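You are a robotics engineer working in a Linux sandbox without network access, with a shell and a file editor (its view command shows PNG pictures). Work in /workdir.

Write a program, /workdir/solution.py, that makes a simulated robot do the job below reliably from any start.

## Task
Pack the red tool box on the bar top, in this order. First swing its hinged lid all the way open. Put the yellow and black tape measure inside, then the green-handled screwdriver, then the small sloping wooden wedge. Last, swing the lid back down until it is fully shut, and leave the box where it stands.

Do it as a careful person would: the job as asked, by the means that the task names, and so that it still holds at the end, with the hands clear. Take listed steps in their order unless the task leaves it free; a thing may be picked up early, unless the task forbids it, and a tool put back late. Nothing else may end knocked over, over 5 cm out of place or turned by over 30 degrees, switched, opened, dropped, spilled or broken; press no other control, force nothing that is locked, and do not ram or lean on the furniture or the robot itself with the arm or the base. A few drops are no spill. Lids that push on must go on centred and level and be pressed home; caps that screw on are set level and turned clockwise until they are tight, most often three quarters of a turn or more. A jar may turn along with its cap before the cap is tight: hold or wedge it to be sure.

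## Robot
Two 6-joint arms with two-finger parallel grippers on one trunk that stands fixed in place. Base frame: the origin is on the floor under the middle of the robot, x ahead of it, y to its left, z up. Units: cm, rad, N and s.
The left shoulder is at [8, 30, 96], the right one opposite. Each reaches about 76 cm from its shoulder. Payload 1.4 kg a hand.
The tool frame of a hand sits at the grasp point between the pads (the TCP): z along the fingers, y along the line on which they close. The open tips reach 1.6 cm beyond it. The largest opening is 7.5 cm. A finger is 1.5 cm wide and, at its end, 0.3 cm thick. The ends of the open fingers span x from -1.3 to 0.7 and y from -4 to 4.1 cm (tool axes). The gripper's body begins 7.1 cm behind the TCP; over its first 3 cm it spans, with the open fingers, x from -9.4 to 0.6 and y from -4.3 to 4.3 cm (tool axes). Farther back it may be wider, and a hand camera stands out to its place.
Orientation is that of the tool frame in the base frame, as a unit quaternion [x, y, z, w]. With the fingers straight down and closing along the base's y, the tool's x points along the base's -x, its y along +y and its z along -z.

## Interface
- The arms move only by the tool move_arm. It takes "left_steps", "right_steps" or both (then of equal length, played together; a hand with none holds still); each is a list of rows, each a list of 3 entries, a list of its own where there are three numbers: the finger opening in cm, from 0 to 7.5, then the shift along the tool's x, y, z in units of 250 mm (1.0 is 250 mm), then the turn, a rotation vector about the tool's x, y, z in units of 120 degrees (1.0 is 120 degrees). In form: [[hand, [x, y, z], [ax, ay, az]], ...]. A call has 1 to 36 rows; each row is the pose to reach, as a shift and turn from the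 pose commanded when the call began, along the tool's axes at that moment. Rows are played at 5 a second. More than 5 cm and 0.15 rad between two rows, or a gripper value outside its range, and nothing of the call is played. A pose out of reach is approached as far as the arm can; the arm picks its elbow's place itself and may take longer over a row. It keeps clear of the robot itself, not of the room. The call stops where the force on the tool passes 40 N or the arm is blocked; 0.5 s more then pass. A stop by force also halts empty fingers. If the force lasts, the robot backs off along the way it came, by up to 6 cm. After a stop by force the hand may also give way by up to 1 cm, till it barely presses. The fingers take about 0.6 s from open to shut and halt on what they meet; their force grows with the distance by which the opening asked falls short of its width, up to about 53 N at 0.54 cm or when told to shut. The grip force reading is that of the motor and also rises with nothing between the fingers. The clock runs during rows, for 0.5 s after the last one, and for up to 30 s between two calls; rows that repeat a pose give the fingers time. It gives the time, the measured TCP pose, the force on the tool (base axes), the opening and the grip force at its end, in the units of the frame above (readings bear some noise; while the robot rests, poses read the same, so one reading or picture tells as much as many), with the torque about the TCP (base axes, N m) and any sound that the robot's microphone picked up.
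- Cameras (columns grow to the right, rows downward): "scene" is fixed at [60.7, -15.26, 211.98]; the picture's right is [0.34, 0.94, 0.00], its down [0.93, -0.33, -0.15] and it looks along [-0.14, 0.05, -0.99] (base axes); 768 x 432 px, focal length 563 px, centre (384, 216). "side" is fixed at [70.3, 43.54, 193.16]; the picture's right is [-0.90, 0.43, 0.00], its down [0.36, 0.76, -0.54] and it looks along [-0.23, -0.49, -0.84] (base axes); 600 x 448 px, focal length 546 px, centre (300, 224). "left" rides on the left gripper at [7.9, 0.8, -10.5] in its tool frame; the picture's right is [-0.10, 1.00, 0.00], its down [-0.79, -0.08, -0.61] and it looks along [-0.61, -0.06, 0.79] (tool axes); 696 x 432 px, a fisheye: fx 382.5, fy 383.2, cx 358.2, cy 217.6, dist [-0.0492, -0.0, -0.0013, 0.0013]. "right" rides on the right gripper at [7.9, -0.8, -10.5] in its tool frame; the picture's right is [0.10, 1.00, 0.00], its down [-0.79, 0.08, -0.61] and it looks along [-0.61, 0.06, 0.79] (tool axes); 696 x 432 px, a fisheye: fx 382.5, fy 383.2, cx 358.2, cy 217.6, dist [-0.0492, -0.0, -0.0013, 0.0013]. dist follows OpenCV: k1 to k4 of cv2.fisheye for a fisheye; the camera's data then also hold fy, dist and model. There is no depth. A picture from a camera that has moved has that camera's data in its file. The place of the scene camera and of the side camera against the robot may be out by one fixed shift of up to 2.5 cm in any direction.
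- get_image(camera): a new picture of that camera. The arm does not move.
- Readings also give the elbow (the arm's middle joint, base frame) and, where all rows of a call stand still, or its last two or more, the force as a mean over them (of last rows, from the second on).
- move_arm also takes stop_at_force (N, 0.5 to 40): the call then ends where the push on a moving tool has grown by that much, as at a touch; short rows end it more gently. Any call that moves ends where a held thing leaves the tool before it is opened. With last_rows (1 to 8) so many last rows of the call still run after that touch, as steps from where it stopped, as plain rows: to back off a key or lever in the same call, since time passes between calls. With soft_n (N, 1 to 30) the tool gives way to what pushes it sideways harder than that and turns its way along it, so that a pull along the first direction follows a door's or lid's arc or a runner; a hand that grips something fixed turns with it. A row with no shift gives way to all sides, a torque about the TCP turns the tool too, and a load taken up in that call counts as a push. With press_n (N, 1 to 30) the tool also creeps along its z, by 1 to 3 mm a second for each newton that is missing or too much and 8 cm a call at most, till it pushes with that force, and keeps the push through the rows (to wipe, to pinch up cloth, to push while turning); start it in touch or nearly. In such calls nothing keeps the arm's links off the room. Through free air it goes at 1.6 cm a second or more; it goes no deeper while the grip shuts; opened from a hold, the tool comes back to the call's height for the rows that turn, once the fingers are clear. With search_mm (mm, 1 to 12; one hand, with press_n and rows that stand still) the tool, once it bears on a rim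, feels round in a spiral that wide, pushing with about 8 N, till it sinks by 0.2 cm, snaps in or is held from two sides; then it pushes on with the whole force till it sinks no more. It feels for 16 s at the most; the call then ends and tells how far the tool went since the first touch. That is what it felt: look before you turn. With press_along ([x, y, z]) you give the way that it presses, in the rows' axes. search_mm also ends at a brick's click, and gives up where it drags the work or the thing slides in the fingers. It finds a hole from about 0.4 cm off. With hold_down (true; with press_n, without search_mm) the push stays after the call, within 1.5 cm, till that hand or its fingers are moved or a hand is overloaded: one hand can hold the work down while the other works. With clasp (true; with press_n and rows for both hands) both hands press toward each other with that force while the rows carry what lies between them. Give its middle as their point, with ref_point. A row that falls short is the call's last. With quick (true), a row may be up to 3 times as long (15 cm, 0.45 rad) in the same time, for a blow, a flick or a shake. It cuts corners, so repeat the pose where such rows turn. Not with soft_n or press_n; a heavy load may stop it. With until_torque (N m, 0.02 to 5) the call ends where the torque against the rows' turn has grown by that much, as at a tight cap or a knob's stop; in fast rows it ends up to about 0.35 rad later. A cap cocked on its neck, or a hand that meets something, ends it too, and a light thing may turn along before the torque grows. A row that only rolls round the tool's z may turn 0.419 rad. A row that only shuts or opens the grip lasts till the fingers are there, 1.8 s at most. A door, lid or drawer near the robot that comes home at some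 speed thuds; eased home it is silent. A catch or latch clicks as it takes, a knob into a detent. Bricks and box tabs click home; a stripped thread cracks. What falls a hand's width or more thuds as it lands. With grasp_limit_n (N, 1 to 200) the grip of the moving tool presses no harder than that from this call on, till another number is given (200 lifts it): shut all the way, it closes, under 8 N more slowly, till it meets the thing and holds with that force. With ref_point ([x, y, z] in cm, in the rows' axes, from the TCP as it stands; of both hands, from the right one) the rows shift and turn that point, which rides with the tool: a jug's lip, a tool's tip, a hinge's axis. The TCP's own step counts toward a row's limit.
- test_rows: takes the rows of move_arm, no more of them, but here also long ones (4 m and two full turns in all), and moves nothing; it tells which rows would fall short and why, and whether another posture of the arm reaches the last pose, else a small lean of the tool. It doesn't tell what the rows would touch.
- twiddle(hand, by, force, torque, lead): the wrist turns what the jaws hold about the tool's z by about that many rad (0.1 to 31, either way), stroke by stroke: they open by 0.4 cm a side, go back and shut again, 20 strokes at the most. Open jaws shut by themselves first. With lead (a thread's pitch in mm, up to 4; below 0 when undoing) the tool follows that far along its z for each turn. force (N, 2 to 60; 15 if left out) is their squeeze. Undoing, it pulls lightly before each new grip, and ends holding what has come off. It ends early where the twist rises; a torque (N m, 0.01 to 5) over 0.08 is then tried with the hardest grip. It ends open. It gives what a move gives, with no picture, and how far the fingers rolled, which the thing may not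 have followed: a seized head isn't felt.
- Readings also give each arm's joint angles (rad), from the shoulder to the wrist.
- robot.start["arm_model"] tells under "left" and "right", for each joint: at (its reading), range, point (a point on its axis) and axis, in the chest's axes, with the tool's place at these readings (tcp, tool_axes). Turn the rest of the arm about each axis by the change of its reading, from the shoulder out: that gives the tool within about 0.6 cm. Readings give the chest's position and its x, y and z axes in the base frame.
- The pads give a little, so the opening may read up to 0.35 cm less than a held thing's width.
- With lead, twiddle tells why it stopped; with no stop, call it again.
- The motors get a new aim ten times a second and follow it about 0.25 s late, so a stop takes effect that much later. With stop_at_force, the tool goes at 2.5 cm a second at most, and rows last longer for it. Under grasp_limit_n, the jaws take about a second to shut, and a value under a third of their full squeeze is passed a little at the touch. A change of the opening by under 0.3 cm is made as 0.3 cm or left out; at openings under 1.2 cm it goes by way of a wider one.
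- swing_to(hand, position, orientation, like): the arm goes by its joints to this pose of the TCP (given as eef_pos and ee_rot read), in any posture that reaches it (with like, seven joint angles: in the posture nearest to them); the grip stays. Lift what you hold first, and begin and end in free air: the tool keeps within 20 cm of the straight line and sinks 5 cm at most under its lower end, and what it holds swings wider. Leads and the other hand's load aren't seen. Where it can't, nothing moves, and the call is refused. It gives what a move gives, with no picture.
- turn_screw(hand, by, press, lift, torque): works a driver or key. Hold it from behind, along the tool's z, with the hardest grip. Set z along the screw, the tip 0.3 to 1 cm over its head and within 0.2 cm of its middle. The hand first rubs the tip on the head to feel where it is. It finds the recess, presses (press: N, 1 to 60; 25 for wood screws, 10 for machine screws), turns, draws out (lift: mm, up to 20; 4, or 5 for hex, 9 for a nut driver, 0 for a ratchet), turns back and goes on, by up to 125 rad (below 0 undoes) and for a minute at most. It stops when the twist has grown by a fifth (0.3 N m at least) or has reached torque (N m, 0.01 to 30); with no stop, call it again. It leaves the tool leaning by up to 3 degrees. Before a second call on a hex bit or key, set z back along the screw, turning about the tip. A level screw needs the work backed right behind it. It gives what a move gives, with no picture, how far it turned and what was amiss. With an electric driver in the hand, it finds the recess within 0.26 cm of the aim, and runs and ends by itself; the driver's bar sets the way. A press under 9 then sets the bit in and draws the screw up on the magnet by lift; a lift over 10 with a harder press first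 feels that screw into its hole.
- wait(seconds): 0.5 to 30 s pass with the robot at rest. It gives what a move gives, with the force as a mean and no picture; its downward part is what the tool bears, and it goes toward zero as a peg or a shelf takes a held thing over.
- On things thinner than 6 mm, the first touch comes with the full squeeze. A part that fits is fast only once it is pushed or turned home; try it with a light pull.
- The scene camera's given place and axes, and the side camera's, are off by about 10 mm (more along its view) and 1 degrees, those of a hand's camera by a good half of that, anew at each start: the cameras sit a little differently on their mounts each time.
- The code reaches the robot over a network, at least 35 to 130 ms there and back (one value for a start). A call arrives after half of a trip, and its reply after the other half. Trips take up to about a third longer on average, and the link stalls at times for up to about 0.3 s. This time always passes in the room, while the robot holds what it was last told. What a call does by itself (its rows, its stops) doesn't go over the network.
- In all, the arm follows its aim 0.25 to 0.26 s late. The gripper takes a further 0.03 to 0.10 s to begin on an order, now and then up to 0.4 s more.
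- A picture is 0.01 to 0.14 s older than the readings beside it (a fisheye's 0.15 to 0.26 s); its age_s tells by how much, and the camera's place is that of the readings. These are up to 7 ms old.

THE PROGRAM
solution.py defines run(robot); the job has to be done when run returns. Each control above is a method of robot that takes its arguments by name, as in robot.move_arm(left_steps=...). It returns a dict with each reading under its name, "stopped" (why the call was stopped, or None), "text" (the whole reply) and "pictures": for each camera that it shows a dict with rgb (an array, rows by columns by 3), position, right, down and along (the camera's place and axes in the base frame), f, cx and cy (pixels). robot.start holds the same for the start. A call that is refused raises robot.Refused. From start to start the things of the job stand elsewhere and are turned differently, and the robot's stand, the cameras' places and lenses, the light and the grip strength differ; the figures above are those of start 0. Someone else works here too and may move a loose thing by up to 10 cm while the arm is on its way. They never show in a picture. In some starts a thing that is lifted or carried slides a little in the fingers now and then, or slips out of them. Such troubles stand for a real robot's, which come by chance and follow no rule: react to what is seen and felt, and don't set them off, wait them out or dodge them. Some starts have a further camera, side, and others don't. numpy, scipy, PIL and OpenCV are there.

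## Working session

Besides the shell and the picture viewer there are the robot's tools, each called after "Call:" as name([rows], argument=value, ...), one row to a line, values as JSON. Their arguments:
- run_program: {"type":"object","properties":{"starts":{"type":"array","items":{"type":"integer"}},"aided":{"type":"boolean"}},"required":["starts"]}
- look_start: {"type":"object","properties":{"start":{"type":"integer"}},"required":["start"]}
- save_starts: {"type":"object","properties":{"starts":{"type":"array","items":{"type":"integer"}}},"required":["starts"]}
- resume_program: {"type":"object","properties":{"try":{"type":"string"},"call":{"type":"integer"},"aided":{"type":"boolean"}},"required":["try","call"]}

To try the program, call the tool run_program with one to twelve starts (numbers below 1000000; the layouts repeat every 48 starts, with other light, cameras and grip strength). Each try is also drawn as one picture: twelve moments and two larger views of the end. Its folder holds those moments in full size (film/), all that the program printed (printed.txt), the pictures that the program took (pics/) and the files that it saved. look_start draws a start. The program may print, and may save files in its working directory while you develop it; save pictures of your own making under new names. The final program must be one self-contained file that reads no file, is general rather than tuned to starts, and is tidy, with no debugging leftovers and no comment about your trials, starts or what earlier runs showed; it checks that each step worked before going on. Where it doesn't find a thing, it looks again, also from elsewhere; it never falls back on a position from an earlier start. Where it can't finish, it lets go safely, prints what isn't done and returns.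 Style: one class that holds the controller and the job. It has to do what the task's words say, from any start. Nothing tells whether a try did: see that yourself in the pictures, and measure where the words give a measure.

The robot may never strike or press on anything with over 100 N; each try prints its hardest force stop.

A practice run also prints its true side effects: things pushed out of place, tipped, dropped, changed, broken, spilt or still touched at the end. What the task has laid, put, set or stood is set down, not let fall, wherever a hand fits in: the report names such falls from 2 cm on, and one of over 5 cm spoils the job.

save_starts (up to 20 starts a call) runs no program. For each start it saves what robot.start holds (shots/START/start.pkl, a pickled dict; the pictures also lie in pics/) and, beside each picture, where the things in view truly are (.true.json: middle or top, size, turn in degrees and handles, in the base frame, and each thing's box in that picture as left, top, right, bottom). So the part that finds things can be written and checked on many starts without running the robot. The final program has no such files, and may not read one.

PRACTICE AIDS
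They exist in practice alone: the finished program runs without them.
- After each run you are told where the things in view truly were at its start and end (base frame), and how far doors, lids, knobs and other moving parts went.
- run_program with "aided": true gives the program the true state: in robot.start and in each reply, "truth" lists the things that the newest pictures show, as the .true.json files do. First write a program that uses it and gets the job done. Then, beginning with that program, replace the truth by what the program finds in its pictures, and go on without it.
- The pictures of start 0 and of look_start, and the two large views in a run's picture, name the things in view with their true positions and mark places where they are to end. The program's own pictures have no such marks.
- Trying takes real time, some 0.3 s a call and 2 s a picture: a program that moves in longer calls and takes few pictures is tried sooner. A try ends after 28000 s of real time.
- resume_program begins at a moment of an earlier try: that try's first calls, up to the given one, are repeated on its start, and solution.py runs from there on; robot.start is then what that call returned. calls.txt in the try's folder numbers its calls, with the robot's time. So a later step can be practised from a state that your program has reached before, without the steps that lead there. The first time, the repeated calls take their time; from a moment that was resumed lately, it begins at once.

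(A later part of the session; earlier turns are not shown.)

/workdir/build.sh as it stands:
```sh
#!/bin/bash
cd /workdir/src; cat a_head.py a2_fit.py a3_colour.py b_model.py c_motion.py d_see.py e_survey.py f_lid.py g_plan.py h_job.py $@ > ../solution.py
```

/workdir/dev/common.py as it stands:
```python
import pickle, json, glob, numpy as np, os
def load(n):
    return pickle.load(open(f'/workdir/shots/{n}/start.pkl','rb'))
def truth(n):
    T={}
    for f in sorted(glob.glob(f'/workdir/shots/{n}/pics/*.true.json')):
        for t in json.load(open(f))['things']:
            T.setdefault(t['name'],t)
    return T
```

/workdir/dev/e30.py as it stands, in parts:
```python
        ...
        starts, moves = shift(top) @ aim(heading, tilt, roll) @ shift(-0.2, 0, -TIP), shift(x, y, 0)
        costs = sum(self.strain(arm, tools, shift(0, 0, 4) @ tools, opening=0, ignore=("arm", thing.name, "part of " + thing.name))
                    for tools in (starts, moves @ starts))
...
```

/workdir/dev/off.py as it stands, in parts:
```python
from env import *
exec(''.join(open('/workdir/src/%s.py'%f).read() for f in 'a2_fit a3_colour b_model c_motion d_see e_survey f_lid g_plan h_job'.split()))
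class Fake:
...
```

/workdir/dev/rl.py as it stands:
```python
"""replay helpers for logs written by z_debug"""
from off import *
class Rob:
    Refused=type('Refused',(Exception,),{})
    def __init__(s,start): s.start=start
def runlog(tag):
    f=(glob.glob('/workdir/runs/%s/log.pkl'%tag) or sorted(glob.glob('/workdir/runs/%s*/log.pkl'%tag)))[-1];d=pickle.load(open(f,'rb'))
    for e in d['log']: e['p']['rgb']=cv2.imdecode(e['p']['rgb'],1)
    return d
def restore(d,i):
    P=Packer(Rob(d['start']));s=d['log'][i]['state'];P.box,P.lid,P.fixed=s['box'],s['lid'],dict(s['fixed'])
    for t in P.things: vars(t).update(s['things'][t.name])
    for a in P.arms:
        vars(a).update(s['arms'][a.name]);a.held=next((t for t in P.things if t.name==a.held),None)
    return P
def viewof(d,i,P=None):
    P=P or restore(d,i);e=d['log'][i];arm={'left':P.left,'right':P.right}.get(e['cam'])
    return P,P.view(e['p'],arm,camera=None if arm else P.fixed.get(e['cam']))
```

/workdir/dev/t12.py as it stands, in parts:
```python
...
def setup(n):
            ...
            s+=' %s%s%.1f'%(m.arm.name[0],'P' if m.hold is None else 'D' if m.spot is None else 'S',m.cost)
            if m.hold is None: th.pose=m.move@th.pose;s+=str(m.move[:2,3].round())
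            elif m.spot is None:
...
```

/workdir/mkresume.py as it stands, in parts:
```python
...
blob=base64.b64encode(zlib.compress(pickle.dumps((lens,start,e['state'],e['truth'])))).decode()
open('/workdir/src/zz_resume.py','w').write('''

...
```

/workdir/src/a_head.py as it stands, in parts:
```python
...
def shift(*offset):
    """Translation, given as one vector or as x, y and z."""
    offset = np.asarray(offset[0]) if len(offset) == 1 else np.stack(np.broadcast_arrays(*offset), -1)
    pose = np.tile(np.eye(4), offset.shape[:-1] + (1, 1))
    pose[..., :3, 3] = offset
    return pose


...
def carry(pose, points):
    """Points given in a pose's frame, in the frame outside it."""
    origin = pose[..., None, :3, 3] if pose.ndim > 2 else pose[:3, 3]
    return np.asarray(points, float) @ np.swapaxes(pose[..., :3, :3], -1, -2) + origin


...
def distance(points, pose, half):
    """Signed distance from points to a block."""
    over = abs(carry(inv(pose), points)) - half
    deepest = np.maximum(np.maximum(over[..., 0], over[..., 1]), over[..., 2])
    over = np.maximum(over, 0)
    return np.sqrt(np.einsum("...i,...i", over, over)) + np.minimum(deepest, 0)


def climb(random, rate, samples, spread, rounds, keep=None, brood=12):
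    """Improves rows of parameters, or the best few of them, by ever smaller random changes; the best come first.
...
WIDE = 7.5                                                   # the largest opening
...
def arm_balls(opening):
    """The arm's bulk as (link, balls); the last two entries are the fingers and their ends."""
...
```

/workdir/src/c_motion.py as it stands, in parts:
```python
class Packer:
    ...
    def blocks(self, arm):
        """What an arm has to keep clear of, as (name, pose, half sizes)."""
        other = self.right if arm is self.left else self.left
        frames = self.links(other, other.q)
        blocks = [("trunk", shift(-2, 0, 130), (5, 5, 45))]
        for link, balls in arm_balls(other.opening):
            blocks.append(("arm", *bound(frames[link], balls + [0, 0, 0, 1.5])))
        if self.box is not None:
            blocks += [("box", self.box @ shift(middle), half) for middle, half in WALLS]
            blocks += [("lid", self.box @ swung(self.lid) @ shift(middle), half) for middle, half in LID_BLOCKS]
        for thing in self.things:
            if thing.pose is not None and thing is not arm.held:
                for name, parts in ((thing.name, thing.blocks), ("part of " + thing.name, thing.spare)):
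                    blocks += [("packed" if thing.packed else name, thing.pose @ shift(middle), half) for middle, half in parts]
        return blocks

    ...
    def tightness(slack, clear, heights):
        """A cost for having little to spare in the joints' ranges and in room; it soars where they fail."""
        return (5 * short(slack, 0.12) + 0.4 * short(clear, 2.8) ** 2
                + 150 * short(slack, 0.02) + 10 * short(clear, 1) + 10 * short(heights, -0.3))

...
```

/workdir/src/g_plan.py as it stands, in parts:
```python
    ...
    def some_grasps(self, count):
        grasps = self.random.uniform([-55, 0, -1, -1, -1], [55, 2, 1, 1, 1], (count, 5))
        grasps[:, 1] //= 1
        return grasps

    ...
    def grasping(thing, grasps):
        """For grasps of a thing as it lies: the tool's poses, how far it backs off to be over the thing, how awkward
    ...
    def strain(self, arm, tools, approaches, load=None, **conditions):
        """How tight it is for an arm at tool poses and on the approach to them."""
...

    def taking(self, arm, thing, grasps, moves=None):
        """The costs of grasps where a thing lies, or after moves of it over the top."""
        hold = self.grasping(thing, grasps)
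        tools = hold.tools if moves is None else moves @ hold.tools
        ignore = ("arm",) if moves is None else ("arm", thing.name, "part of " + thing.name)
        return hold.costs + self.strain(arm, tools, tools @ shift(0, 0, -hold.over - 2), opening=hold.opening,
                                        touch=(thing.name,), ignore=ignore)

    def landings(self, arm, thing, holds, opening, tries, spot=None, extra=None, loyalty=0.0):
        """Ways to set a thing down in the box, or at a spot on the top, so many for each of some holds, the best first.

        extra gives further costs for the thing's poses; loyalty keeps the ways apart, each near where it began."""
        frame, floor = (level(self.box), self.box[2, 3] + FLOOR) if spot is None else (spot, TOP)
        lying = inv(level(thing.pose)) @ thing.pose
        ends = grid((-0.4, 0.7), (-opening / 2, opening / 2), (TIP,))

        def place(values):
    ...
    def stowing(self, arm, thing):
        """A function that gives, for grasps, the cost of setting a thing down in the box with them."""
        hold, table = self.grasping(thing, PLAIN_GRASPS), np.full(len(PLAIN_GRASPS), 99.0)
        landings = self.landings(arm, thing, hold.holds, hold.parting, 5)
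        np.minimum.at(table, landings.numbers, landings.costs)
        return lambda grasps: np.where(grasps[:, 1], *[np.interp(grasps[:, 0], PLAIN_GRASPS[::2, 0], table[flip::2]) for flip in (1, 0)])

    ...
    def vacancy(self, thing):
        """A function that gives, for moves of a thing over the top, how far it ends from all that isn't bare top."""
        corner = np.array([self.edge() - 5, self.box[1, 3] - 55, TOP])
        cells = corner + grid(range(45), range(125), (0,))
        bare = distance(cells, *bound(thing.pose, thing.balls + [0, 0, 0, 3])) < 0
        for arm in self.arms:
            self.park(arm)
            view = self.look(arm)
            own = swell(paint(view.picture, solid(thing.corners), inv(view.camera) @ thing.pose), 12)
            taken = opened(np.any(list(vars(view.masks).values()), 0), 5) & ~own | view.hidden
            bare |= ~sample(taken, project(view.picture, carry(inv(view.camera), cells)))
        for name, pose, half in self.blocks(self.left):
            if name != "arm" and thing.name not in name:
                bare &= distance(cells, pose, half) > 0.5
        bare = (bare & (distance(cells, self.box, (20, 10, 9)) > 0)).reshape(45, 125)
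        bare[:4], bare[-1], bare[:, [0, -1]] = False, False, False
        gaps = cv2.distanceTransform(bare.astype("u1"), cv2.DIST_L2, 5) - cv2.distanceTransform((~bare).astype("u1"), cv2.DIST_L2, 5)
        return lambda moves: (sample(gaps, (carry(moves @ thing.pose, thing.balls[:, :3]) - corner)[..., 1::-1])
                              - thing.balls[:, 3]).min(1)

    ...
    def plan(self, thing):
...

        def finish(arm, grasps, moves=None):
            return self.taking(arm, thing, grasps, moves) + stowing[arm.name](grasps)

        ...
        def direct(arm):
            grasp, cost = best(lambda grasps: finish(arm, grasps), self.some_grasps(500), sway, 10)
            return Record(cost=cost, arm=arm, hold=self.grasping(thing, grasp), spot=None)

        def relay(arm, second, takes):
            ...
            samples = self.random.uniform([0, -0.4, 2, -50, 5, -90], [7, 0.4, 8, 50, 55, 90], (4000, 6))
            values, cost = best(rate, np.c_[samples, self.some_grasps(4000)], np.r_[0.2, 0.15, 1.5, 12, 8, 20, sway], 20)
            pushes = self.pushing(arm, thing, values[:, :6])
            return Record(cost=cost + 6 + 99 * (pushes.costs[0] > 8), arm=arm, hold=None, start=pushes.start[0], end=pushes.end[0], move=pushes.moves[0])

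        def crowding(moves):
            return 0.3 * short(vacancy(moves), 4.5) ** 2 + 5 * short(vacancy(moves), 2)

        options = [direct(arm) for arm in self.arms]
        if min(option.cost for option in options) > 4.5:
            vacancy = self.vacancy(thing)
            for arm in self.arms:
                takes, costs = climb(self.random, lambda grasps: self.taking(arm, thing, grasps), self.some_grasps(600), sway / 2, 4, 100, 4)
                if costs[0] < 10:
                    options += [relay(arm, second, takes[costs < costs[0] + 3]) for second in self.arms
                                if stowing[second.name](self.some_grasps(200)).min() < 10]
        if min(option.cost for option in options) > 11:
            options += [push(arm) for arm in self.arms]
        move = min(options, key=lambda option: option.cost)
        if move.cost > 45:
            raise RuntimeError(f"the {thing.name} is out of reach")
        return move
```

```bash
cd /workdir/dev; cat > ed.py <<'E'
def _p(p): return '/workdir/src/'+p+('' if p.endswith('.py') else '.py')
def sub(p,a,b,cnt=1):
    p=_p(p);s=open(p).read();assert a in s,(p,a);open(p,'w').write(s.replace(a,b) if cnt==0 else s.replace(a,b,cnt))
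def span(p,a,b,new):
    p=_p(p);s=open(p).read();i=s.index(a);j=s.index(b,i) if b else len(s);open(p,'w').write(s[:i]+new+s[j:])
E
cp -r ../src ../old/src_ctx5; python e30.py; cat ../dg.py
(OMP_NUM_THREADS=1 python t12.py '[1,15,22,27,29]' > o1.txt 2>&1 &  OMP_NUM_THREADS=1 python t12.py '[26,42,45,46,25]' > o2.txt 2>&1; wait); cat o1.txt o2.txt
```

```text
#!/usr/bin/env python
import sys,re,glob
for tag in sys.argv[1:]:
  for f in sorted(glob.glob('/workdir/runs/%s*/trace.txt'%tag)):
    out=[];pic=None
    for l in open(f):
        l=re.sub(r' +',' ',l);m=re.search(r'picture (\d+)',l)
        if m: pic=m.group(1)
        if '> pack(' in l: out.append('\n  '+l.split('pack(')[1][:4]+':')
        elif '> shut_lid' in l: out.append('\n  shut:')
        elif '< plan' in l: out.append(re.sub(r'<.*>','',l.split('move(')[1].split(')')[0]).replace(' cost ','').replace('left ','L').replace('right ','R'))
        elif '= sight_held' in l:
            m=re.search(r'-> (\w+) w ([\d.]+).*?(?:true-est (\[.*?\]) tilt (\S+) est (\S+))?\s*(\(\d+s cpu\))?$',l)
            v=[round(float(x),1) for x in m.group(3)[1:-1].split()] if m.group(3) else ''
            out.append('H%s(%s%s %s/%s)'%(pic,'' if m.group(1)=='True' else 'LOST ',' '.join(map(str,v)),m.group(4),m.group(5)))
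        elif '= sight(' in l and out: out.append(('+' if 'True' in l else '-')+pic)
        elif '= shows_inside' in l and 'True' in l: out.append('in')
        elif '!!' in l: out.append('!!'+l.split('!!')[1].strip().replace('move_arm ','').replace('None ','')[:70])
        elif '-> False' in l and not re.search('settle|shows_inside|sight',l): out.append('F:'+re.search(r'[=<] (\w+)',l).group(1))
        elif '> open_lid' in l: out.append('open:')
        elif re.search('< (check_box)|= swing_hook',l):
            m=re.search(r'lid ([-\d.]+) \| true \[([-\d.]+), ([-\d.]+).*lid ([-\d.]+)',l)
            if m: out.append('%s[%s/%s @%s,%s]'%('B' if 'check' in l else 'h',m.group(1),m.group(4),m.group(2),m.group(3)))
        elif 'Error' in l or 'REFUSED' in l: out.append(l.strip())
    print(f.split('/')[-2],' '.join(out))
 1 [63.   1.8] | lP5.9[-9. 10.] lD1.9(0 c3.7 d0.9 @5,-0) 18s | rD2.5(0 c3.9 d0.9 @4,-6) 11s | lD2.6(0 c4.6 d1.8 @-5,-2) 6s
15 [68.  -4.8] | lP9.6[-7.  2.] lP8.9[-1. -0.] lP8.8[-0.  0.] lP8.8[-1.  0.] 22s | rD1.6(0 c1.0 d0.6 @3,-1) 8s | rD3.4(0 c1.7 d1.0 @-2,3) 5s
22 [63. -2.] | lP6.7[-7.  7.] lD4.2(0 c4.7 d1.0 @3,-1) 18s | rD2.9(0 c0.9 d0.1 @-6,3) 10s | lD3.6(0 c3.7 d1.4 @-6,-4) 6s
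27 [63.  -3.9] | lP10.3[-13.   7.] lD5.2(0 c4.9 d1.2 @1,-0) 20s | rD3.2(0 c2.8 d1.2 @-10,-6) 9s | rS4.1 rD1.8(0 c1.4 d0.6 @-8,3) 10s
29 [63.  -2.2] | lP9.4[-4. -2.] lD4.3(0 c5.0 d1.1 @3,-1) 13s | rD2.5(0 c0.8 d0.0 @-6,3) 7s | rS5.2 rD1.8(0 c1.3 d0.2 @-7,-4) 10s
26 [68.  -8.2] | lS6.1 rD1.9(0 c2.4 d0.5 @-0,-4) 17s | rP9.9[-18.  -0.] rD5.0(0 c3.4 d1.4 @-7,2) 16s | rD5.4(0 c3.6 d1.4 @-1,5) 8s
42 [63.  19.5] | lP12.4[-15.   3.] lP10.3[ 0. -0.] lP10.7[-0. -1.] lP10.0[-0.  1.] 20s | lD2.6(0 c0.1 d-0.0 @2,-4) 9s | lD0.4(0 c0.1 d0.0 @-2,1) 5s
45 [68.  -3.6] | lP9.2[-4. -3.] lP8.8[-0.  0.] lP8.7[-0. -0.] lP8.8[-1. -1.] 23s | rD2.0(0 c1.0 d0.5 @-3,-4) 8s | rD3.8(0 c1.6 d0.7 @-1,1) 5s
46 [68.  -9.8] | lP9.4[-4. -6.] lS5.2 rD1.8(0 c1.2 d0.2 @0,-3) 19s | rD4.2(0 c1.9 d0.6 @-3,5) 7s | rS4.8 rD2.6(0 c2.1 d0.7 @-11,-4) 8s
25 [68.  -9.3] | lP9.7[-3. -7.] lS5.4 rD1.5(0 c0.7 d0.2 @-1,-2) 16s | rD5.1(0 c4.1 d1.6 @-11,4) 8s | rD8.5(0 c6.4 d2.3 @-5,4) 6s
```

```bash
cd /workdir/dev; cat > e31.py <<'E'
from ed import *
span('g_plan','        options = [direct(arm) for arm in self.arms]','        move = min(options','''        options = [direct(arm) for arm in self.arms]
        if min(option.cost for option in options) > 4.5:
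            vacancy, easiest = self.vacancy(thing), np.inf
            for arm in self.arms:
                takes, costs = climb(self.random, lambda grasps: self.taking(arm, thing, grasps), self.some_grasps(600), sway / 2, 4, 100, 4)
                easiest = min(easiest, costs[0])
                if costs[0] < 10:
                    options += [relay(arm, second, takes[costs < costs[0] + 3]) for second in self.arms
                                if stowing[second.name](self.some_grasps(200)).min() < 10]
            if min(option.cost for option in options) > (7.5 if easiest > 2.5 else 16):
                options += [drag(arm) for arm in self.arms]
        self.options = options, locals().get("easiest")
''')
E
python e31.py; sed -i "s/^            if m.hold is None: th.pose/            if len(sys.argv)>2: s+=' {%s e%.1f}'%(' '.join('%.1f'%o.cost for o in P.options[0]),P.options[1] or 0)\n            if m.hold is None: th.pose/" t12.py
(OMP_NUM_THREADS=1 python t12.py '[15,27]' v > o1.txt 2>&1 &  OMP_NUM_THREADS=1 python t12.py '[42,45]' v > o2.txt 2>&1; wait); cat o1.txt o2.txt
```

```text
15 [68.  -4.8] | lP9.6 {157.5 297.6 9.6 117.9 e123.0}[-7.  2.] lP8.9 {19.5 227.4 21.7 8.9 102.9 e0.7}[-1. -0.] lS10.6 {20.9 217.2 10.6 e0.6} rD2.9 {21.6 2.9 e0.0}(0 c4.9 d1.4 @-14,2) 17s | rD2.0 {416.3 2.0 e0.0}(0 c1.6 d0.8 @3,-5) 7s | rD3.1 {23.9 3.1 e0.0}(0 c1.5 d0.7 @-2,1) 4s
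27 [63.  -3.9] | lP10.3 {212.5 298.7 10.3 109.8 e202.3}[-13.   7.] lD5.2 {5.2 209.7 7.5 6.2 e0.4}(0 c4.9 d1.2 @1,-0) 14s | rD3.2 {410.9 3.2 e0.0}(0 c2.8 d1.2 @-10,-6) 7s | rS4.1 {7.7 11.5 10.4 11.7 11.0 4.1 e0.1} rD1.8 {277.8 1.8 e0.0}(0 c1.4 d0.6 @-8,3) 10s
42 [63.  19.5] | lP12.4 {257.0 750.9 12.4 297.8 e255.6}[-15.   3.] lP10.3 {15.3 609.5 10.3 271.9 e14.0}[ 0. -0.] lP10.7 {15.1 607.4 10.7 268.8 e14.1}[-0. -1.] lP10.0 {14.3 599.4 10.0 265.5 e13.2}[-0.  1.] 14s | lD2.6 {2.6 21.7 e0.0}(0 c0.1 d-0.0 @2,-4) 6s | lD0.4 {0.4 205.9 e0.0}(0 c0.1 d0.0 @-2,1) 3s
45 [68.  -3.6] | lP9.2 {76.3 341.1 9.2 78.4 e39.6}[-4. -3.] lP8.8 {19.0 274.1 20.2 8.8 54.0 e0.5}[-0.  0.] lS12.9 {20.0 281.7 12.9 e0.5} rD3.7 {17.9 3.7 e0.0}(0 c6.1 d1.3 @-13,-2) 18s | rD2.0 {433.3 2.0 e0.0}(0 c1.5 d0.6 @-2,5) 7s | rD6.7 {22.6 6.7 8.0 9.0 e0.3}(0 c1.5 d1.0 @-1,-3) 6s
```

```bash
cd /workdir/dev; cat > t23.py <<'E'
from t12 import *
P=setup(42);P.lid=105;th=P.things[0];th.pose=shift(-15,3,0)@th.pose
g=P.some_grasps(3000)
for mv in (None,np.eye(4)):
    c=P.taking(P.left,th,g,mv);o=np.argsort(c)[:3];print(c[o],g[o])
print(P.taking(P.left,th,g[o]))
print(P.stowing(P.left,th)(g[o]))
E
python t23.py
```

```text
[18.71 18.74 18.76] [[-33.33   0.    -0.87   0.52   0.53]
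 [-34.46   0.    -0.84   0.19   0.89]
 [-32.32   0.    -0.99  -0.08   0.08]]
[3.71 3.75 3.87] [[-41.14   0.    -0.93   0.53  -0.23]
 [-40.98   0.    -0.91  -0.04  -0.72]
 [-40.6    0.    -0.87   0.93  -0.69]]
[21.4  21.3  21.07]
[1.83 1.82 1.79]
```

```bash
cd /workdir/dev; cat > e32.py <<'E'
from ed import *
span('g_plan','    def taking(self','    def landings(self','''    def taking(self, arm, thing, grasps, moves=np.eye(4)):
        """The costs of grasps where a thing lies, or after moves of it over the top."""
        hold, parts = self.grasping(thing, grasps), arm_balls(WIDE)
        tools, gaps = moves @ hold.tools, []
        parts = [balls for _, balls in arm_balls(hold.opening)]
        for balls, blocks in ((np.vstack(parts[3:6]), thing.blocks), (np.vstack(parts[3:]), thing.spare)):
            points = carry(inv(thing.pose) @ hold.tools, balls[:, :3])
            gaps += [(distance(points, shift(middle), half) - balls[:, 3]).min(1) for middle, half in blocks]
        return (hold.costs + self.tightness(1, np.min(gaps, 0) + 0.5, 1)
                + self.strain(arm, tools, tools @ shift(0, 0, -hold.over - 2), opening=hold.opening, ignore=("arm", thing.name)))

''')
sub('g_plan','hold, parts = self.grasping(thing, grasps), arm_balls(WIDE)','hold = self.grasping(thing, grasps)')
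sub('g_plan','ignore=("arm", thing.name, "part of " + thing.name)','ignore=("arm", thing.name)',0)
sub('g_plan','''if name != "arm" and thing.name not in name:''','''if name not in ("arm", thing.name):''')
sub('c_motion','''                for name, parts in ((thing.name, thing.blocks), ("part of " + thing.name, thing.spare)):
                    blocks += [("packed" if thing.packed else name, thing.pose @ shift(middle), half) for middle, half in parts]
''','''                blocks += [("packed" if thing.packed else thing.name, thing.pose @ shift(middle), half)
                           for middle, half in thing.blocks + thing.spare]
''')
E
python e32.py; grep -n "part of" ../src/*.py
(OMP_NUM_THREADS=1 python t12.py '[15,27,1,22]' v > o1.txt 2>&1 &  OMP_NUM_THREADS=1 python t12.py '[42,45,29,46]' v > o2.txt 2>&1; wait); cat o1.txt o2.txt
```

```text
../src/c_motion.py:236:        """Draws the arm back to its side, from where its camera overlooks that part of the top."""
../src/d_see.py:173:        """Fits a thing at rest to that part of a view where it is expected; gives its pose and a score."""
../src/e_survey.py:47:        """A view of points from about that far, if it can be with no part of the box in between; or None."""
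Traceback (most recent call last):
  File "/workdir/dev/t12.py", line 20, in <module>
    try: m=P.plan(th)
           ~~~~~~^^^^
  File "<string>", line 1167, in plan
  File "<string>", line 1133, in direct
  File "<string>", line 1129, in best
  File "<string>", line 93, in climb
  File "<string>", line 1133, in <lambda>
  File "<string>", line 1126, in finish
  File "<string>", line 1007, in taking
ValueError: matmul: Input operand 0 does not have enough dimensions (has 0, gufunc core with signature (n?,k),(k,m?)->(n?,m?) requires 1)
Traceback (most recent call last):
  File "/workdir/dev/t12.py", line 20, in <module>
    try: m=P.plan(th)
           ~~~~~~^^^^
  File "<string>", line 1167, in plan
  File "<string>", line 1133, in direct
  File "<string>", line 1129, in best
  File "<string>", line 93, in climb
  File "<string>", line 1133, in <lambda>
  File "<string>", line 1126, in finish
  File "<string>", line 1007, in taking
ValueError: matmul: Input operand 0 does not have enough dimensions (has 0, gufunc core with signature (n?,k),(k,m?)->(n?,m?) requires 1)
```

```bash
cd /workdir/dev; python - <<'E'
from ed import *
sub('g_plan','def finish(arm, grasps, moves=None):','def finish(arm, grasps, moves=np.eye(4)):')
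E
(OMP_NUM_THREADS=1 python t12.py '[15,27,1,22]' v > o1.txt 2>&1 &  OMP_NUM_THREADS=1 python t12.py '[42,45,29,46]' v > o2.txt 2>&1; wait); cat o1.txt o2.txt
```

```text
15 [68.  -4.8] | lP9.8 {163.4 313.7 9.8 117.9 e141.1}[-8.  2.] lP8.9 {19.2 230.1 21.5 8.9 98.5 e0.3}[-0. -0.] lS10.8 {19.9 227.9 10.8 e0.3} rD3.0 {22.0 3.0 e0.0}(0 c1.9 d0.2 @-1,-3) 23s | rD3.0 {414.6 3.0 e0.0}(0 c2.4 d1.0 @3,5) 9s | rS7.5 {20.7 8.0 9.9 7.5 e0.3} rD2.1 {178.0 2.1 e0.0}(0 c1.9 d0.7 @-10,-4) 11s
27 [63.  -3.9] | lP10.4 {224.0 314.8 10.4 109.9 e213.0}[-12.   8.] lD5.1 {5.1 248.8 7.4 6.3 e0.3}(0 c4.8 d1.2 @1,0) 19s | rD2.8 {410.9 2.8 e0.0}(0 c2.7 d1.1 @-11,-4) 9s | rD3.4 {11.5 3.4 e0.0}(0 c1.7 d0.4 @-7,4) 5s
 1 [63.   1.8] | lP5.9 {149.4 231.7 5.9 72.8 e144.8}[-8. 11.] lD1.8 {1.8 233.5 e0.0}(0 c3.7 d0.9 @5,-0) 16s | rD2.5 {27.8 2.5 e0.0}(0 c3.9 d0.9 @4,-6) 9s | lD2.6 {2.6 3.8 e0.0}(0 c4.6 d1.8 @-5,-2) 4s
22 [63. -2.] | lP6.7 {116.5 280.3 6.7 92.0 e110.4}[-7.  7.] lD4.2 {4.2 259.4 e0.0}(0 c4.5 d1.2 @2,-0) 16s | rD2.8 {151.7 2.8 e0.0}(0 c1.0 d0.2 @-7,3) 10s | lD4.4 {4.4 15.7 e0.0}(0 c3.6 d1.5 @-7,-4) 5s
42 [63.  19.5] | lP12.9 {258.1 767.0 12.9 297.8 e257.0}[-15. -17.] lD2.4 {2.4 356.3 e0.0}(0 c3.2 d0.5 @-13,-3) 15s | lD2.6 {2.6 22.0 e0.0}(0 c0.2 d0.0 @-5,-2) 10s | lD0.4 {0.4 208.9 e0.0}(0 c0.0 d0.0 @2,0) 5s
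45 [68.  -3.6] | lP9.4 {71.1 341.1 9.4 78.4 e34.8}[-6. -3.] lS12.4 {19.0 245.0 12.4 e0.2} rD4.0 {20.7 4.0 e0.0}(0 c5.3 d0.9 @0,4) 19s | rD2.6 {434.6 2.6 e0.0}(0 c1.4 d0.2 @-3,-5) 9s | rS8.0 {20.5 8.8 10.7 8.0 e0.3} rD2.7 {334.5 2.7 e0.0}(0 c2.2 d0.9 @-10,-4) 10s
29 [63.  -2.2] | lP9.6 {71.2 568.7 9.6 116.7 e59.1}[-5. -3.] lD4.3 {4.3 463.7 e0.0}(0 c5.4 d1.2 @2,-2) 16s | rD2.3 {177.6 2.3 e0.0}(0 c0.8 d0.1 @-6,3) 9s | lD4.3 {4.3 9.0 e0.0}(0 c2.8 d1.2 @-7,-4) 5s
46 [68.  -9.8] | lP9.7 {146.3 256.1 9.7 67.9 e108.4}[-4. -8.] lS4.8 {26.2 146.0 4.8 e0.3} rD1.4 {29.8 1.4 e0.0}(0 c1.5 d0.4 @0,-3) 19s | rD3.9 {376.1 3.9 e0.0}(0 c2.1 d0.8 @-3,6) 8s | rS4.8 {23.9 10.3 10.2 4.8 e0.5} rD2.9 {377.8 2.9 e0.0}(0 c1.7 d0.7 @-11,-4) 10s
```

```bash
cd /workdir; ./build.sh z_debug.py; python -c "import ast;ast.parse(open('solution.py').read())"
```

```text
(no output)
```

Call:
run_program(starts=[1057,2031,3002,4026,5037,6029], aided=true)

```text
start 1057: the program ran to its end; ended at 427 s after 214 calls; force stops 0; side effects: none; picture: runs/024_start1057/film.png
truly, at the start (base frame, cm): tool box lid middle [62.9, 1.9, 106.2], turned to -0.0 degrees (shut 0.0, open 105.0); tape measure middle [58.8, 28.7, 91.7], turned -101.0 degrees; tool box middle [63.0, 1.8, 95.6], turned -150.0 degrees; cross head screwdriver middle [55.5, -27.8, 90.8], turned -24.0 degrees; pine wedge middle [48.4, 18.0, 92.0], turned 30.0 degrees; cooler door lock middle [40.1, -22.0, 85.1], turned to 0.0 degrees (shut 90.0, open 0.0); tape hook middle [54.5, 25.1, 91.7], slid to -0.0 (shut 0.0, open 60.0); tape measure lock middle [59.1, 23.9, 91.7], slid to 0.0 (shut 0.0, open 1.3); mixer bottle middle [58.0, -17.0, 70.4], turned -50.0 degrees; dishwasher start button middle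 [40.0, 68.0, 81.9], slid to -0.0 (shut 0.0, open 0.2); drink can middle [62.9, -25.3, 65.4], turned -90.0 degrees; cooler can door middle [42.2, -21.4, 49.4], turned to 0.0 degrees (shut 0.0, open 100.0)
truly, at the end (base frame, cm): tool box lid middle [63.3, 1.5, 106.2], turned to -0.0 degrees (shut 0.0, open 105.0); tape measure middle [68.3, 1.4, 92.1], turned -176.0 degrees; tool box middle [63.4, 1.4, 95.6], turned -150.0 degrees; cross head screwdriver middle [66.1, 11.6, 91.2], turned 37.0 degrees; pine wedge middle [58.5, -4.7, 92.4], turned -18.0 degrees; cooler door lock middle [40.1, -22.0, 85.1], turned to 0.0 degrees (shut 90.0, open 0.0)
truly, parts that move: tool box lid turns from 0 (shut) to 105 (open) degrees: -0 at the start, -0 to 105 on the way, -0 at the end; cooler door lock turns from 90 (shut) to 0 (open) degrees: 0 at the start, 0 to 0 on the way, 0 at the end; tape hook slides from 0 (shut) to 600 (open) mm: -0 at the start, -0 to -0 on the way, -0 at the end; tape measure lock slides from 0 (shut) to 13 (open) mm: 0 at the start, 0 to 0 on the way, 0 at the end; dishwasher start button slides from 0 (shut) to 2 (open) mm: -0 at the start, -0 to -0 on the way, -0 at the end; cooler can door turns from 0 (shut) to 100 (open) degrees: 0 at the start, 0 to 0 on the way, 0 at the end; cooler top wine rack slides from 0 (shut) to 300 (open) mm: 0 at the start, 0 to 0 on the way, 0 at the end; cooler fourth wine rack slides from 0 (shut) to 300 (open) mm: 0 at the start, 0 to 0 on the way, 0 at the end
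Done: the box is packed and shut.
calls 214 clock 426 cpu 54

start 2031: the program ran to its end; ended at 534 s after 263 calls; force stops 2, the hardest at 40 N; side effects: none; picture: runs/024_start2031/film.png
truly, at the start (base frame, cm): tool box lid middle [67.9, -4.7, 106.2], turned to -0.0 degrees (shut 0.0, open 105.0); tape measure middle [63.7, 34.3, 91.7], turned -108.0 degrees; tool box middle [68.0, -4.8, 95.6], turned -150.0 degrees; cross head screwdriver middle [73.5, -38.4, 90.8], turned 11.0 degrees; pine wedge middle [53.4, 11.5, 92.0], turned 30.0 degrees; cooler door lock middle [45.1, -27.0, 85.1], turned to 0.0 degrees (shut 90.0, open 0.0); tape hook middle [59.0, 31.2, 91.7], slid to -0.0 (shut 0.0, open 60.0); mixer bottle middle [63.0, -22.0, 70.4], turned -50.0 degrees; dishwasher start button middle [45.0, 63.0, 81.9], slid to -0.0 (shut 0.0, open 0.2); cooler can door middle [47.2, -26.4, 49.4], turned to 0.0 degrees (shut 0.0, open 100.0); cancel button middle [45.0, 72.5, 81.5], slid to -0.0 (shut 0.0, open 0.2)
truly, at the end (base frame, cm): tool box lid middle [68.4, -5.2, 106.2], turned to -0.0 degrees (shut 0.0, open 105.0); tape measure middle [69.2, -1.9, 92.1], turned -148.0 degrees; tool box middle [68.5, -5.3, 95.6], turned -151.0 degrees; cross head screwdriver middle [76.0, -7.0, 91.2], turned 30.0 degrees; pine wedge middle [60.4, -7.7, 92.4], turned 96.0 degrees; cooler door lock middle [45.1, -27.0, 85.1], turned to 0.0 degrees (shut 90.0, open 0.0); dishwasher start button middle [45.0, 63.0, 81.9], slid to -0.0 (shut 0.0, open 0.2)
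truly, parts that move: tool box lid turns from 0 (shut) to 105 (open) degrees: -0 at the start, -0 to 105 on the way, -0 at the end; cooler door lock turns from 90 (shut) to 0 (open) degrees: 0 at the start, 0 to 0 on the way, 0 at the end; tape hook slides from 0 (shut) to 600 (open) mm: -0 at the start, -0 to -0 on the way, -0 at the end; dishwasher start button slides from 0 (shut) to 2 (open) mm: -0 at the start, -0 to -0 on the way, -0 at the end; cooler can door turns from 0 (shut) to 100 (open) degrees: 0 at the start, 0 to 0 on the way, 0 at the end; cancel button slides from 0 (shut) to 2 (open) mm: -0 at the start, -0 to -0 on the way, -0 at the end; tape measure lock slides from 0 (shut) to 13 (open) mm: 0 at the start, 0 to 0 on the way, 0 at the end; cooler top wine rack slides from 0 (shut) to 300 (open) mm: 0 at the start, 0 to 0 on the way, 0 at the end
Done: the box is packed and shut.
calls 263 clock 534 cpu 74

start 3002: the program ran to its end; ended at 454 s after 233 calls; force stops 1, the hardest at 40 N; side effects: none; picture: runs/024_start3002/film.png
truly, at the start (base frame, cm): tool box lid middle [67.9, -8.1, 106.2], turned to -0.0 degrees (shut 0.0, open 105.0); tape measure middle [51.2, 31.4, 91.7], turned -107.0 degrees; tool box middle [68.0, -8.2, 95.6], turned -150.0 degrees; cross head screwdriver middle [75.7, -38.2, 90.8], turned -33.0 degrees; pine wedge middle [53.4, 8.1, 92.0], turned 30.0 degrees; dishwasher start button middle [45.0, 33.0, 81.9], slid to -0.0 (shut 0.0, open 0.2); tape measure lock middle [50.9, 26.6, 91.7], slid to 0.0 (shut 0.0, open 1.3); rinse program button middle [45.0, 47.5, 81.5], slid to -0.0 (shut 0.0, open 0.2); rapid program button middle [45.0, 49.8, 81.5], slid to -0.0 (shut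 0.0, open 0.2); glass program button middle [45.0, 52.2, 81.5], slid to -0.0 (shut 0.0, open 0.2); cooler door lock middle [45.1, -57.0, 85.1], turned to 0.0 degrees (shut 90.0, open 0.0); eco program button middle [45.0, 54.5, 81.5], slid to -0.0 (shut 0.0, open 0.2); normal program button middle [45.0, 56.8, 81.5], slid to -0.0 (shut 0.0, open 0.2); heavy program button middle [45.0, 59.2, 81.5], slid to -0.0 (shut 0.0, open 0.2); cooler top wine rack middle [74.4, -27.2, 71.0], slid to 0.0 (shut 0.0, open 30.0); beer bottle middle [66.1, -17.8, 64.9], turned -90.0 degrees
truly, at the end (base frame, cm): tool box lid middle [76.6, -23.9, 111.2], turned to 105.0 degrees (shut 0.0, open 105.0); tape measure middle [55.1, -12.4, 92.1], turned -150.0 degrees; tool box middle [68.4, -8.5, 95.6], turned -152.0 degrees; cross head screwdriver middle [78.2, -32.6, 90.8], turned -21.0 degrees; pine wedge middle [53.4, 8.1, 92.0], turned 30.0 degrees; dishwasher start button middle [45.0, 33.0, 81.9], slid to -0.0 (shut 0.0, open 0.2); cancel button middle [45.0, 42.5, 81.5], slid to -0.0 (shut 0.0, open 0.2); tape measure lock middle [51.7, -15.8, 92.1], slid to 0.0 (shut 0.0, open 1.3); rinse program button middle [45.0, 47.5, 81.5], slid to -0.0 (shut 0.0, open 0.2); rapid program button middle [45.0, 49.8, 81.5], slid to -0.0 (shut 0.0, open 0.2); cooler door lock middle [45.1, -57.0, 85.1], turned to 0.0 degrees (shut 90.0, open 0.0); glass program button middle [45.0, 52.2, 81.5], slid to -0.0 (shut 0.0, open 0.2); eco program button middle [45.0, 54.5, 81.5], slid to -0.0 (shut 0.0, open 0.2); normal program button middle [45.0, 56.8, 81.5], slid to -0.0 (shut 0.0, open 0.2); heavy program button middle [45.0, 59.2, 81.5], slid to -0.0 (shut 0.0, open 0.2)
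truly, parts that move: tool box lid turns from 0 (shut) to 105 (open) degrees: -0 at the start, -0 to 105 on the way, 105 at the end; dishwasher start button slides from 0 (shut) to 2 (open) mm: -0 at the start, -0 to -0 on the way, -0 at the end; tape measure lock slides from 0 (shut) to 13 (open) mm: 0 at the start, 0 to 0 on the way, 0 at the end; rinse program button slides from 0 (shut) to 2 (open) mm: -0 at the start, -0 to -0 on the way, -0 at the end; rapid program button slides from 0 (shut) to 2 (open) mm: -0 at the start, -0 to -0 on the way, -0 at the end; glass program button slides from 0 (shut) to 2 (open) mm: -0 at the start, -0 to -0 on the way, -0 at the end; cooler door lock turns from 90 (shut) to 0 (open) degrees: 0 at the start, 0 to 0 on the way, 0 at the end; eco program button slides from 0 (shut) to 2 (open) mm: -0 at the start, -0 to -0 on the way, -0 at the end
Not done, as the screwdriver couldn't be brought into the box: put in the screwdriver, put in the wedge, shut the lid
calls 233 clock 454 cpu 98

start 4026: the program ran to its end; ended at 543 s after 270 calls; force stops 0; side effects: none; picture: runs/024_start4026/film.png
truly, at the start (base frame, cm): tool box lid middle [62.9, 19.6, 106.2], turned to -0.0 degrees (shut 0.0, open 105.0); tape measure middle [59.8, 59.6, 91.7], turned -69.0 degrees; tool box middle [63.0, 19.5, 95.6], turned -150.0 degrees; cross head screwdriver middle [47.0, -13.8, 90.8], turned 61.0 degrees; pine wedge middle [48.4, 35.8, 92.0], turned 30.0 degrees; cooler door lock middle [40.1, -27.0, 85.1], turned to 0.0 degrees (shut 90.0, open 0.0); mixer bottle middle [58.0, -22.0, 70.4], turned -50.0 degrees; dishwasher start button middle [40.0, 63.0, 81.9], slid to -0.0 (shut 0.0, open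 0.2); tape hook middle [58.1, 54.3, 91.7], slid to -0.0 (shut 0.0, open 60.0); drink can middle [62.9, -30.3, 65.4], turned -90.0 degrees; cooler can door middle [42.2, -26.4, 49.4], turned to 0.0 degrees (shut 0.0, open 100.0); tape measure lock middle [62.6, 55.7, 91.7], slid to 0.0 (shut 0.0, open 1.3); cancel button middle [40.0, 72.5, 81.5], slid to -0.0 (shut 0.0, open 0.2); beer bottle middle [61.1, 12.2, 64.9], turned -90.0 degrees
truly, at the end (base frame, cm): tool box lid middle [63.1, 19.4, 106.2], turned to -0.0 degrees (shut 0.0, open 105.0); tape measure middle [68.7, 22.3, 92.1], turned 11.0 degrees; tool box middle [63.1, 19.4, 95.6], turned -150.0 degrees; cross head screwdriver middle [61.2, 12.8, 91.2], turned -153.0 degrees; pine wedge middle [58.6, 18.9, 92.4], turned 16.0 degrees; cooler door lock middle [40.1, -27.0, 85.1], turned to 0.0 degrees (shut 90.0, open 0.0); dishwasher start button middle [40.0, 63.0, 81.9], slid to -0.0 (shut 0.0, open 0.2)
truly, parts that move: tool box lid turns from 0 (shut) to 105 (open) degrees: -0 at the start, -0 to 105 on the way, -0 at the end; cooler door lock turns from 90 (shut) to 0 (open) degrees: 0 at the start, 0 to 0 on the way, 0 at the end; dishwasher start button slides from 0 (shut) to 2 (open) mm: -0 at the start, -0 to -0 on the way, -0 at the end; tape hook slides from 0 (shut) to 600 (open) mm: -0 at the start, -0 to -0 on the way, -0 at the end; cooler can door turns from 0 (shut) to 100 (open) degrees: 0 at the start, 0 to 0 on the way, 0 at the end; tape measure lock slides from 0 (shut) to 13 (open) mm: 0 at the start, 0 to 0 on the way, 0 at the end; cancel button slides from 0 (shut) to 2 (open) mm: -0 at the start, -0 to -0 on the way, -0 at the end; cooler top wine rack slides from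 0 (shut) to 300 (open) mm: 0 at the start, 0 to 0 on the way, 0 at the end
Done: the box is packed and shut.
calls 270 clock 543 cpu 113

start 5037: the program ran to its end; ended at 636 s after 313 calls; force stops 0; side effects: none; picture: runs/024_start5037/film.png
truly, at the start (base frame, cm): tool box lid middle [67.9, -3.5, 106.2], turned to -0.0 degrees (shut 0.0, open 105.0); tape measure middle [58.7, 29.5, 91.7], turned 109.0 degrees; tool box middle [68.0, -3.6, 95.6], turned -150.0 degrees; cross head screwdriver middle [60.3, -42.1, 90.8], turned -124.0 degrees; pine wedge middle [53.4, 12.7, 92.0], turned 30.0 degrees; dishwasher start button middle [45.0, 43.0, 81.9], slid to -0.0 (shut 0.0, open 0.2); tape measure lock middle [56.0, 33.5, 91.7], slid to 0.0 (shut 0.0, open 1.3); cooler door lock middle [45.1, -47.0, 85.1], turned to 0.0 degrees (shut 90.0, open 0.0); tape hook middle [60.6, 34.7, 91.7], slid to -0.0 (shut 0.0, open 60.0); cancel button middle [45.0, 52.5, 81.5], slid to -0.0 (shut 0.0, open 0.2); rinse program button middle [45.0, 57.4, 81.5], slid to -0.0 (shut 0.0, open 0.2); rapid program button middle [45.0, 59.8, 81.5], slid to -0.0 (shut 0.0, open 0.2); glass program button middle [45.0, 62.2, 81.5], slid to -0.0 (shut 0.0, open 0.2); eco program button middle [45.0, 64.5, 81.5], slid to -0.0 (shut 0.0, open 0.2); normal program button middle [45.0, 66.9, 81.5], slid to -0.0 (shut 0.0, open 0.2); heavy program button middle [45.0, 69.2, 81.5], slid to -0.0 (shut 0.0, open 0.2)
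truly, at the end (base frame, cm): tool box lid middle [68.3, -3.8, 106.2], turned to -0.0 degrees (shut 0.0, open 105.0); tape measure middle [55.6, -9.4, 92.1], turned -148.0 degrees; tool box middle [68.3, -3.9, 95.7], turned -150.0 degrees; cross head screwdriver middle [67.0, -12.8, 91.2], turned -145.0 degrees; pine wedge middle [65.6, -5.0, 92.4], turned 60.0 degrees; cooler door lock middle [45.1, -47.0, 85.1], turned to 0.0 degrees (shut 90.0, open 0.0); dishwasher start button middle [45.0, 43.0, 81.9], slid to -0.0 (shut 0.0, open 0.2); cancel button middle [45.0, 52.5, 81.5], slid to -0.0 (shut 0.0, open 0.2); rinse program button middle [45.0, 57.4, 81.5], slid to -0.0 (shut 0.0, open 0.2); rapid program button middle [45.0, 59.8, 81.5], slid to -0.0 (shut 0.0, open 0.2); glass program button middle [45.0, 62.2, 81.5], slid to -0.0 (shut 0.0, open 0.2); eco program button middle [45.0, 64.5, 81.5], slid to -0.0 (shut 0.0, open 0.2)
truly, parts that move: tool box lid turns from 0 (shut) to 105 (open) degrees: -0 at the start, -0 to 105 on the way, -0 at the end; dishwasher start button slides from 0 (shut) to 2 (open) mm: -0 at the start, -0 to -0 on the way, -0 at the end; tape measure lock slides from 0 (shut) to 13 (open) mm: 0 at the start, 0 to 0 on the way, 0 at the end; cooler door lock turns from 90 (shut) to 0 (open) degrees: 0 at the start, 0 to 0 on the way, 0 at the end; tape hook slides from 0 (shut) to 600 (open) mm: -0 at the start, -0 to -0 on the way, -0 at the end; cancel button slides from 0 (shut) to 2 (open) mm: -0 at the start, -0 to -0 on the way, -0 at the end; rinse program button slides from 0 (shut) to 2 (open) mm: -0 at the start, -0 to -0 on the way, -0 at the end; rapid program button slides from 0 (shut) to 2 (open) mm: -0 at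 the start, -0 to -0 on the way, -0 at the end
Done: the box is packed and shut.
calls 313 clock 636 cpu 87

start 6029: the program ran to its end; ended at 448 s after 210 calls; force stops 0; side effects: tape was dropped, not set down; tape measure was let fall 13 cm into its place; picture: runs/024_start6029/film.png
truly, at the start (base frame, cm): tool box lid middle [62.9, -2.1, 106.2], turned to -0.0 degrees (shut 0.0, open 105.0); tape measure middle [63.5, 34.7, 91.7], turned 121.0 degrees; tool box middle [63.0, -2.2, 95.6], turned -150.0 degrees; cross head screwdriver middle [45.2, -44.2, 90.8], turned -103.0 degrees; pine wedge middle [48.4, 14.1, 92.0], turned 30.0 degrees; cooler door lock middle [40.1, -22.0, 85.1], turned to 0.0 degrees (shut 90.0, open 0.0); tape measure lock middle [60.1, 38.0, 91.7], slid to 0.0 (shut 0.0, open 1.3); tape hook middle [64.3, 40.2, 91.7], slid to -0.0 (shut 0.0, open 60.0); mixer bottle middle [58.0, -17.0, 70.4], turned -50.0 degrees; drink can middle [62.9, -25.3, 65.4], turned -90.0 degrees; dishwasher start button middle [40.0, 68.0, 81.9], slid to -0.0 (shut 0.0, open 0.2); cooler can door middle [42.2, -21.4, 49.4], turned to 0.0 degrees (shut 0.0, open 100.0)
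truly, at the end (base frame, cm): tool box lid middle [71.9, -17.6, 111.2], turned to 105.0 degrees (shut 0.0, open 105.0); tape measure middle [50.6, 11.1, 91.7], turned 116.0 degrees; tool box middle [63.3, -2.5, 95.6], turned -150.0 degrees; cross head screwdriver middle [57.7, -1.9, 91.2], turned -142.0 degrees; pine wedge middle [58.1, 13.8, 91.3], turned 35.0 degrees; cooler door lock middle [40.1, -22.0, 85.1], turned to 0.0 degrees (shut 90.0, open 0.0); tape measure lock middle [47.5, 14.8, 91.7], slid to 0.0 (shut 0.0, open 1.3); tape hook middle [51.9, 16.6, 91.7], slid to -0.0 (shut 0.0, open 60.0)
truly, parts that move: tool box lid turns from 0 (shut) to 105 (open) degrees: -0 at the start, -0 to 105 on the way, 105 at the end; cooler door lock turns from 90 (shut) to 0 (open) degrees: 0 at the start, 0 to 0 on the way, 0 at the end; tape measure lock slides from 0 (shut) to 13 (open) mm: 0 at the start, 0 to 0 on the way, 0 at the end; tape hook slides from 0 (shut) to 600 (open) mm: -0 at the start, -0 to -0 on the way, -0 at the end; dishwasher start button slides from 0 (shut) to 2 (open) mm: -0 at the start, -0 to -0 on the way, -0 at the end; cooler can door turns from 0 (shut) to 100 (open) degrees: 0 at the start, 0 to 0 on the way, 0 at the end; cooler fourth wine rack slides from 0 (shut) to 300 (open) mm: 0 at the start, 0 to 0 on the way, 0 at the end; half driven screw slides from 0 (shut) to 16 (open) mm: 9.6 at the start, 9.6 to 9.6 on the way, 9.6 at the end
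Not done, as the wedge wasn't found: put in the wedge, shut the lid
calls 210 clock 447 cpu 66
```

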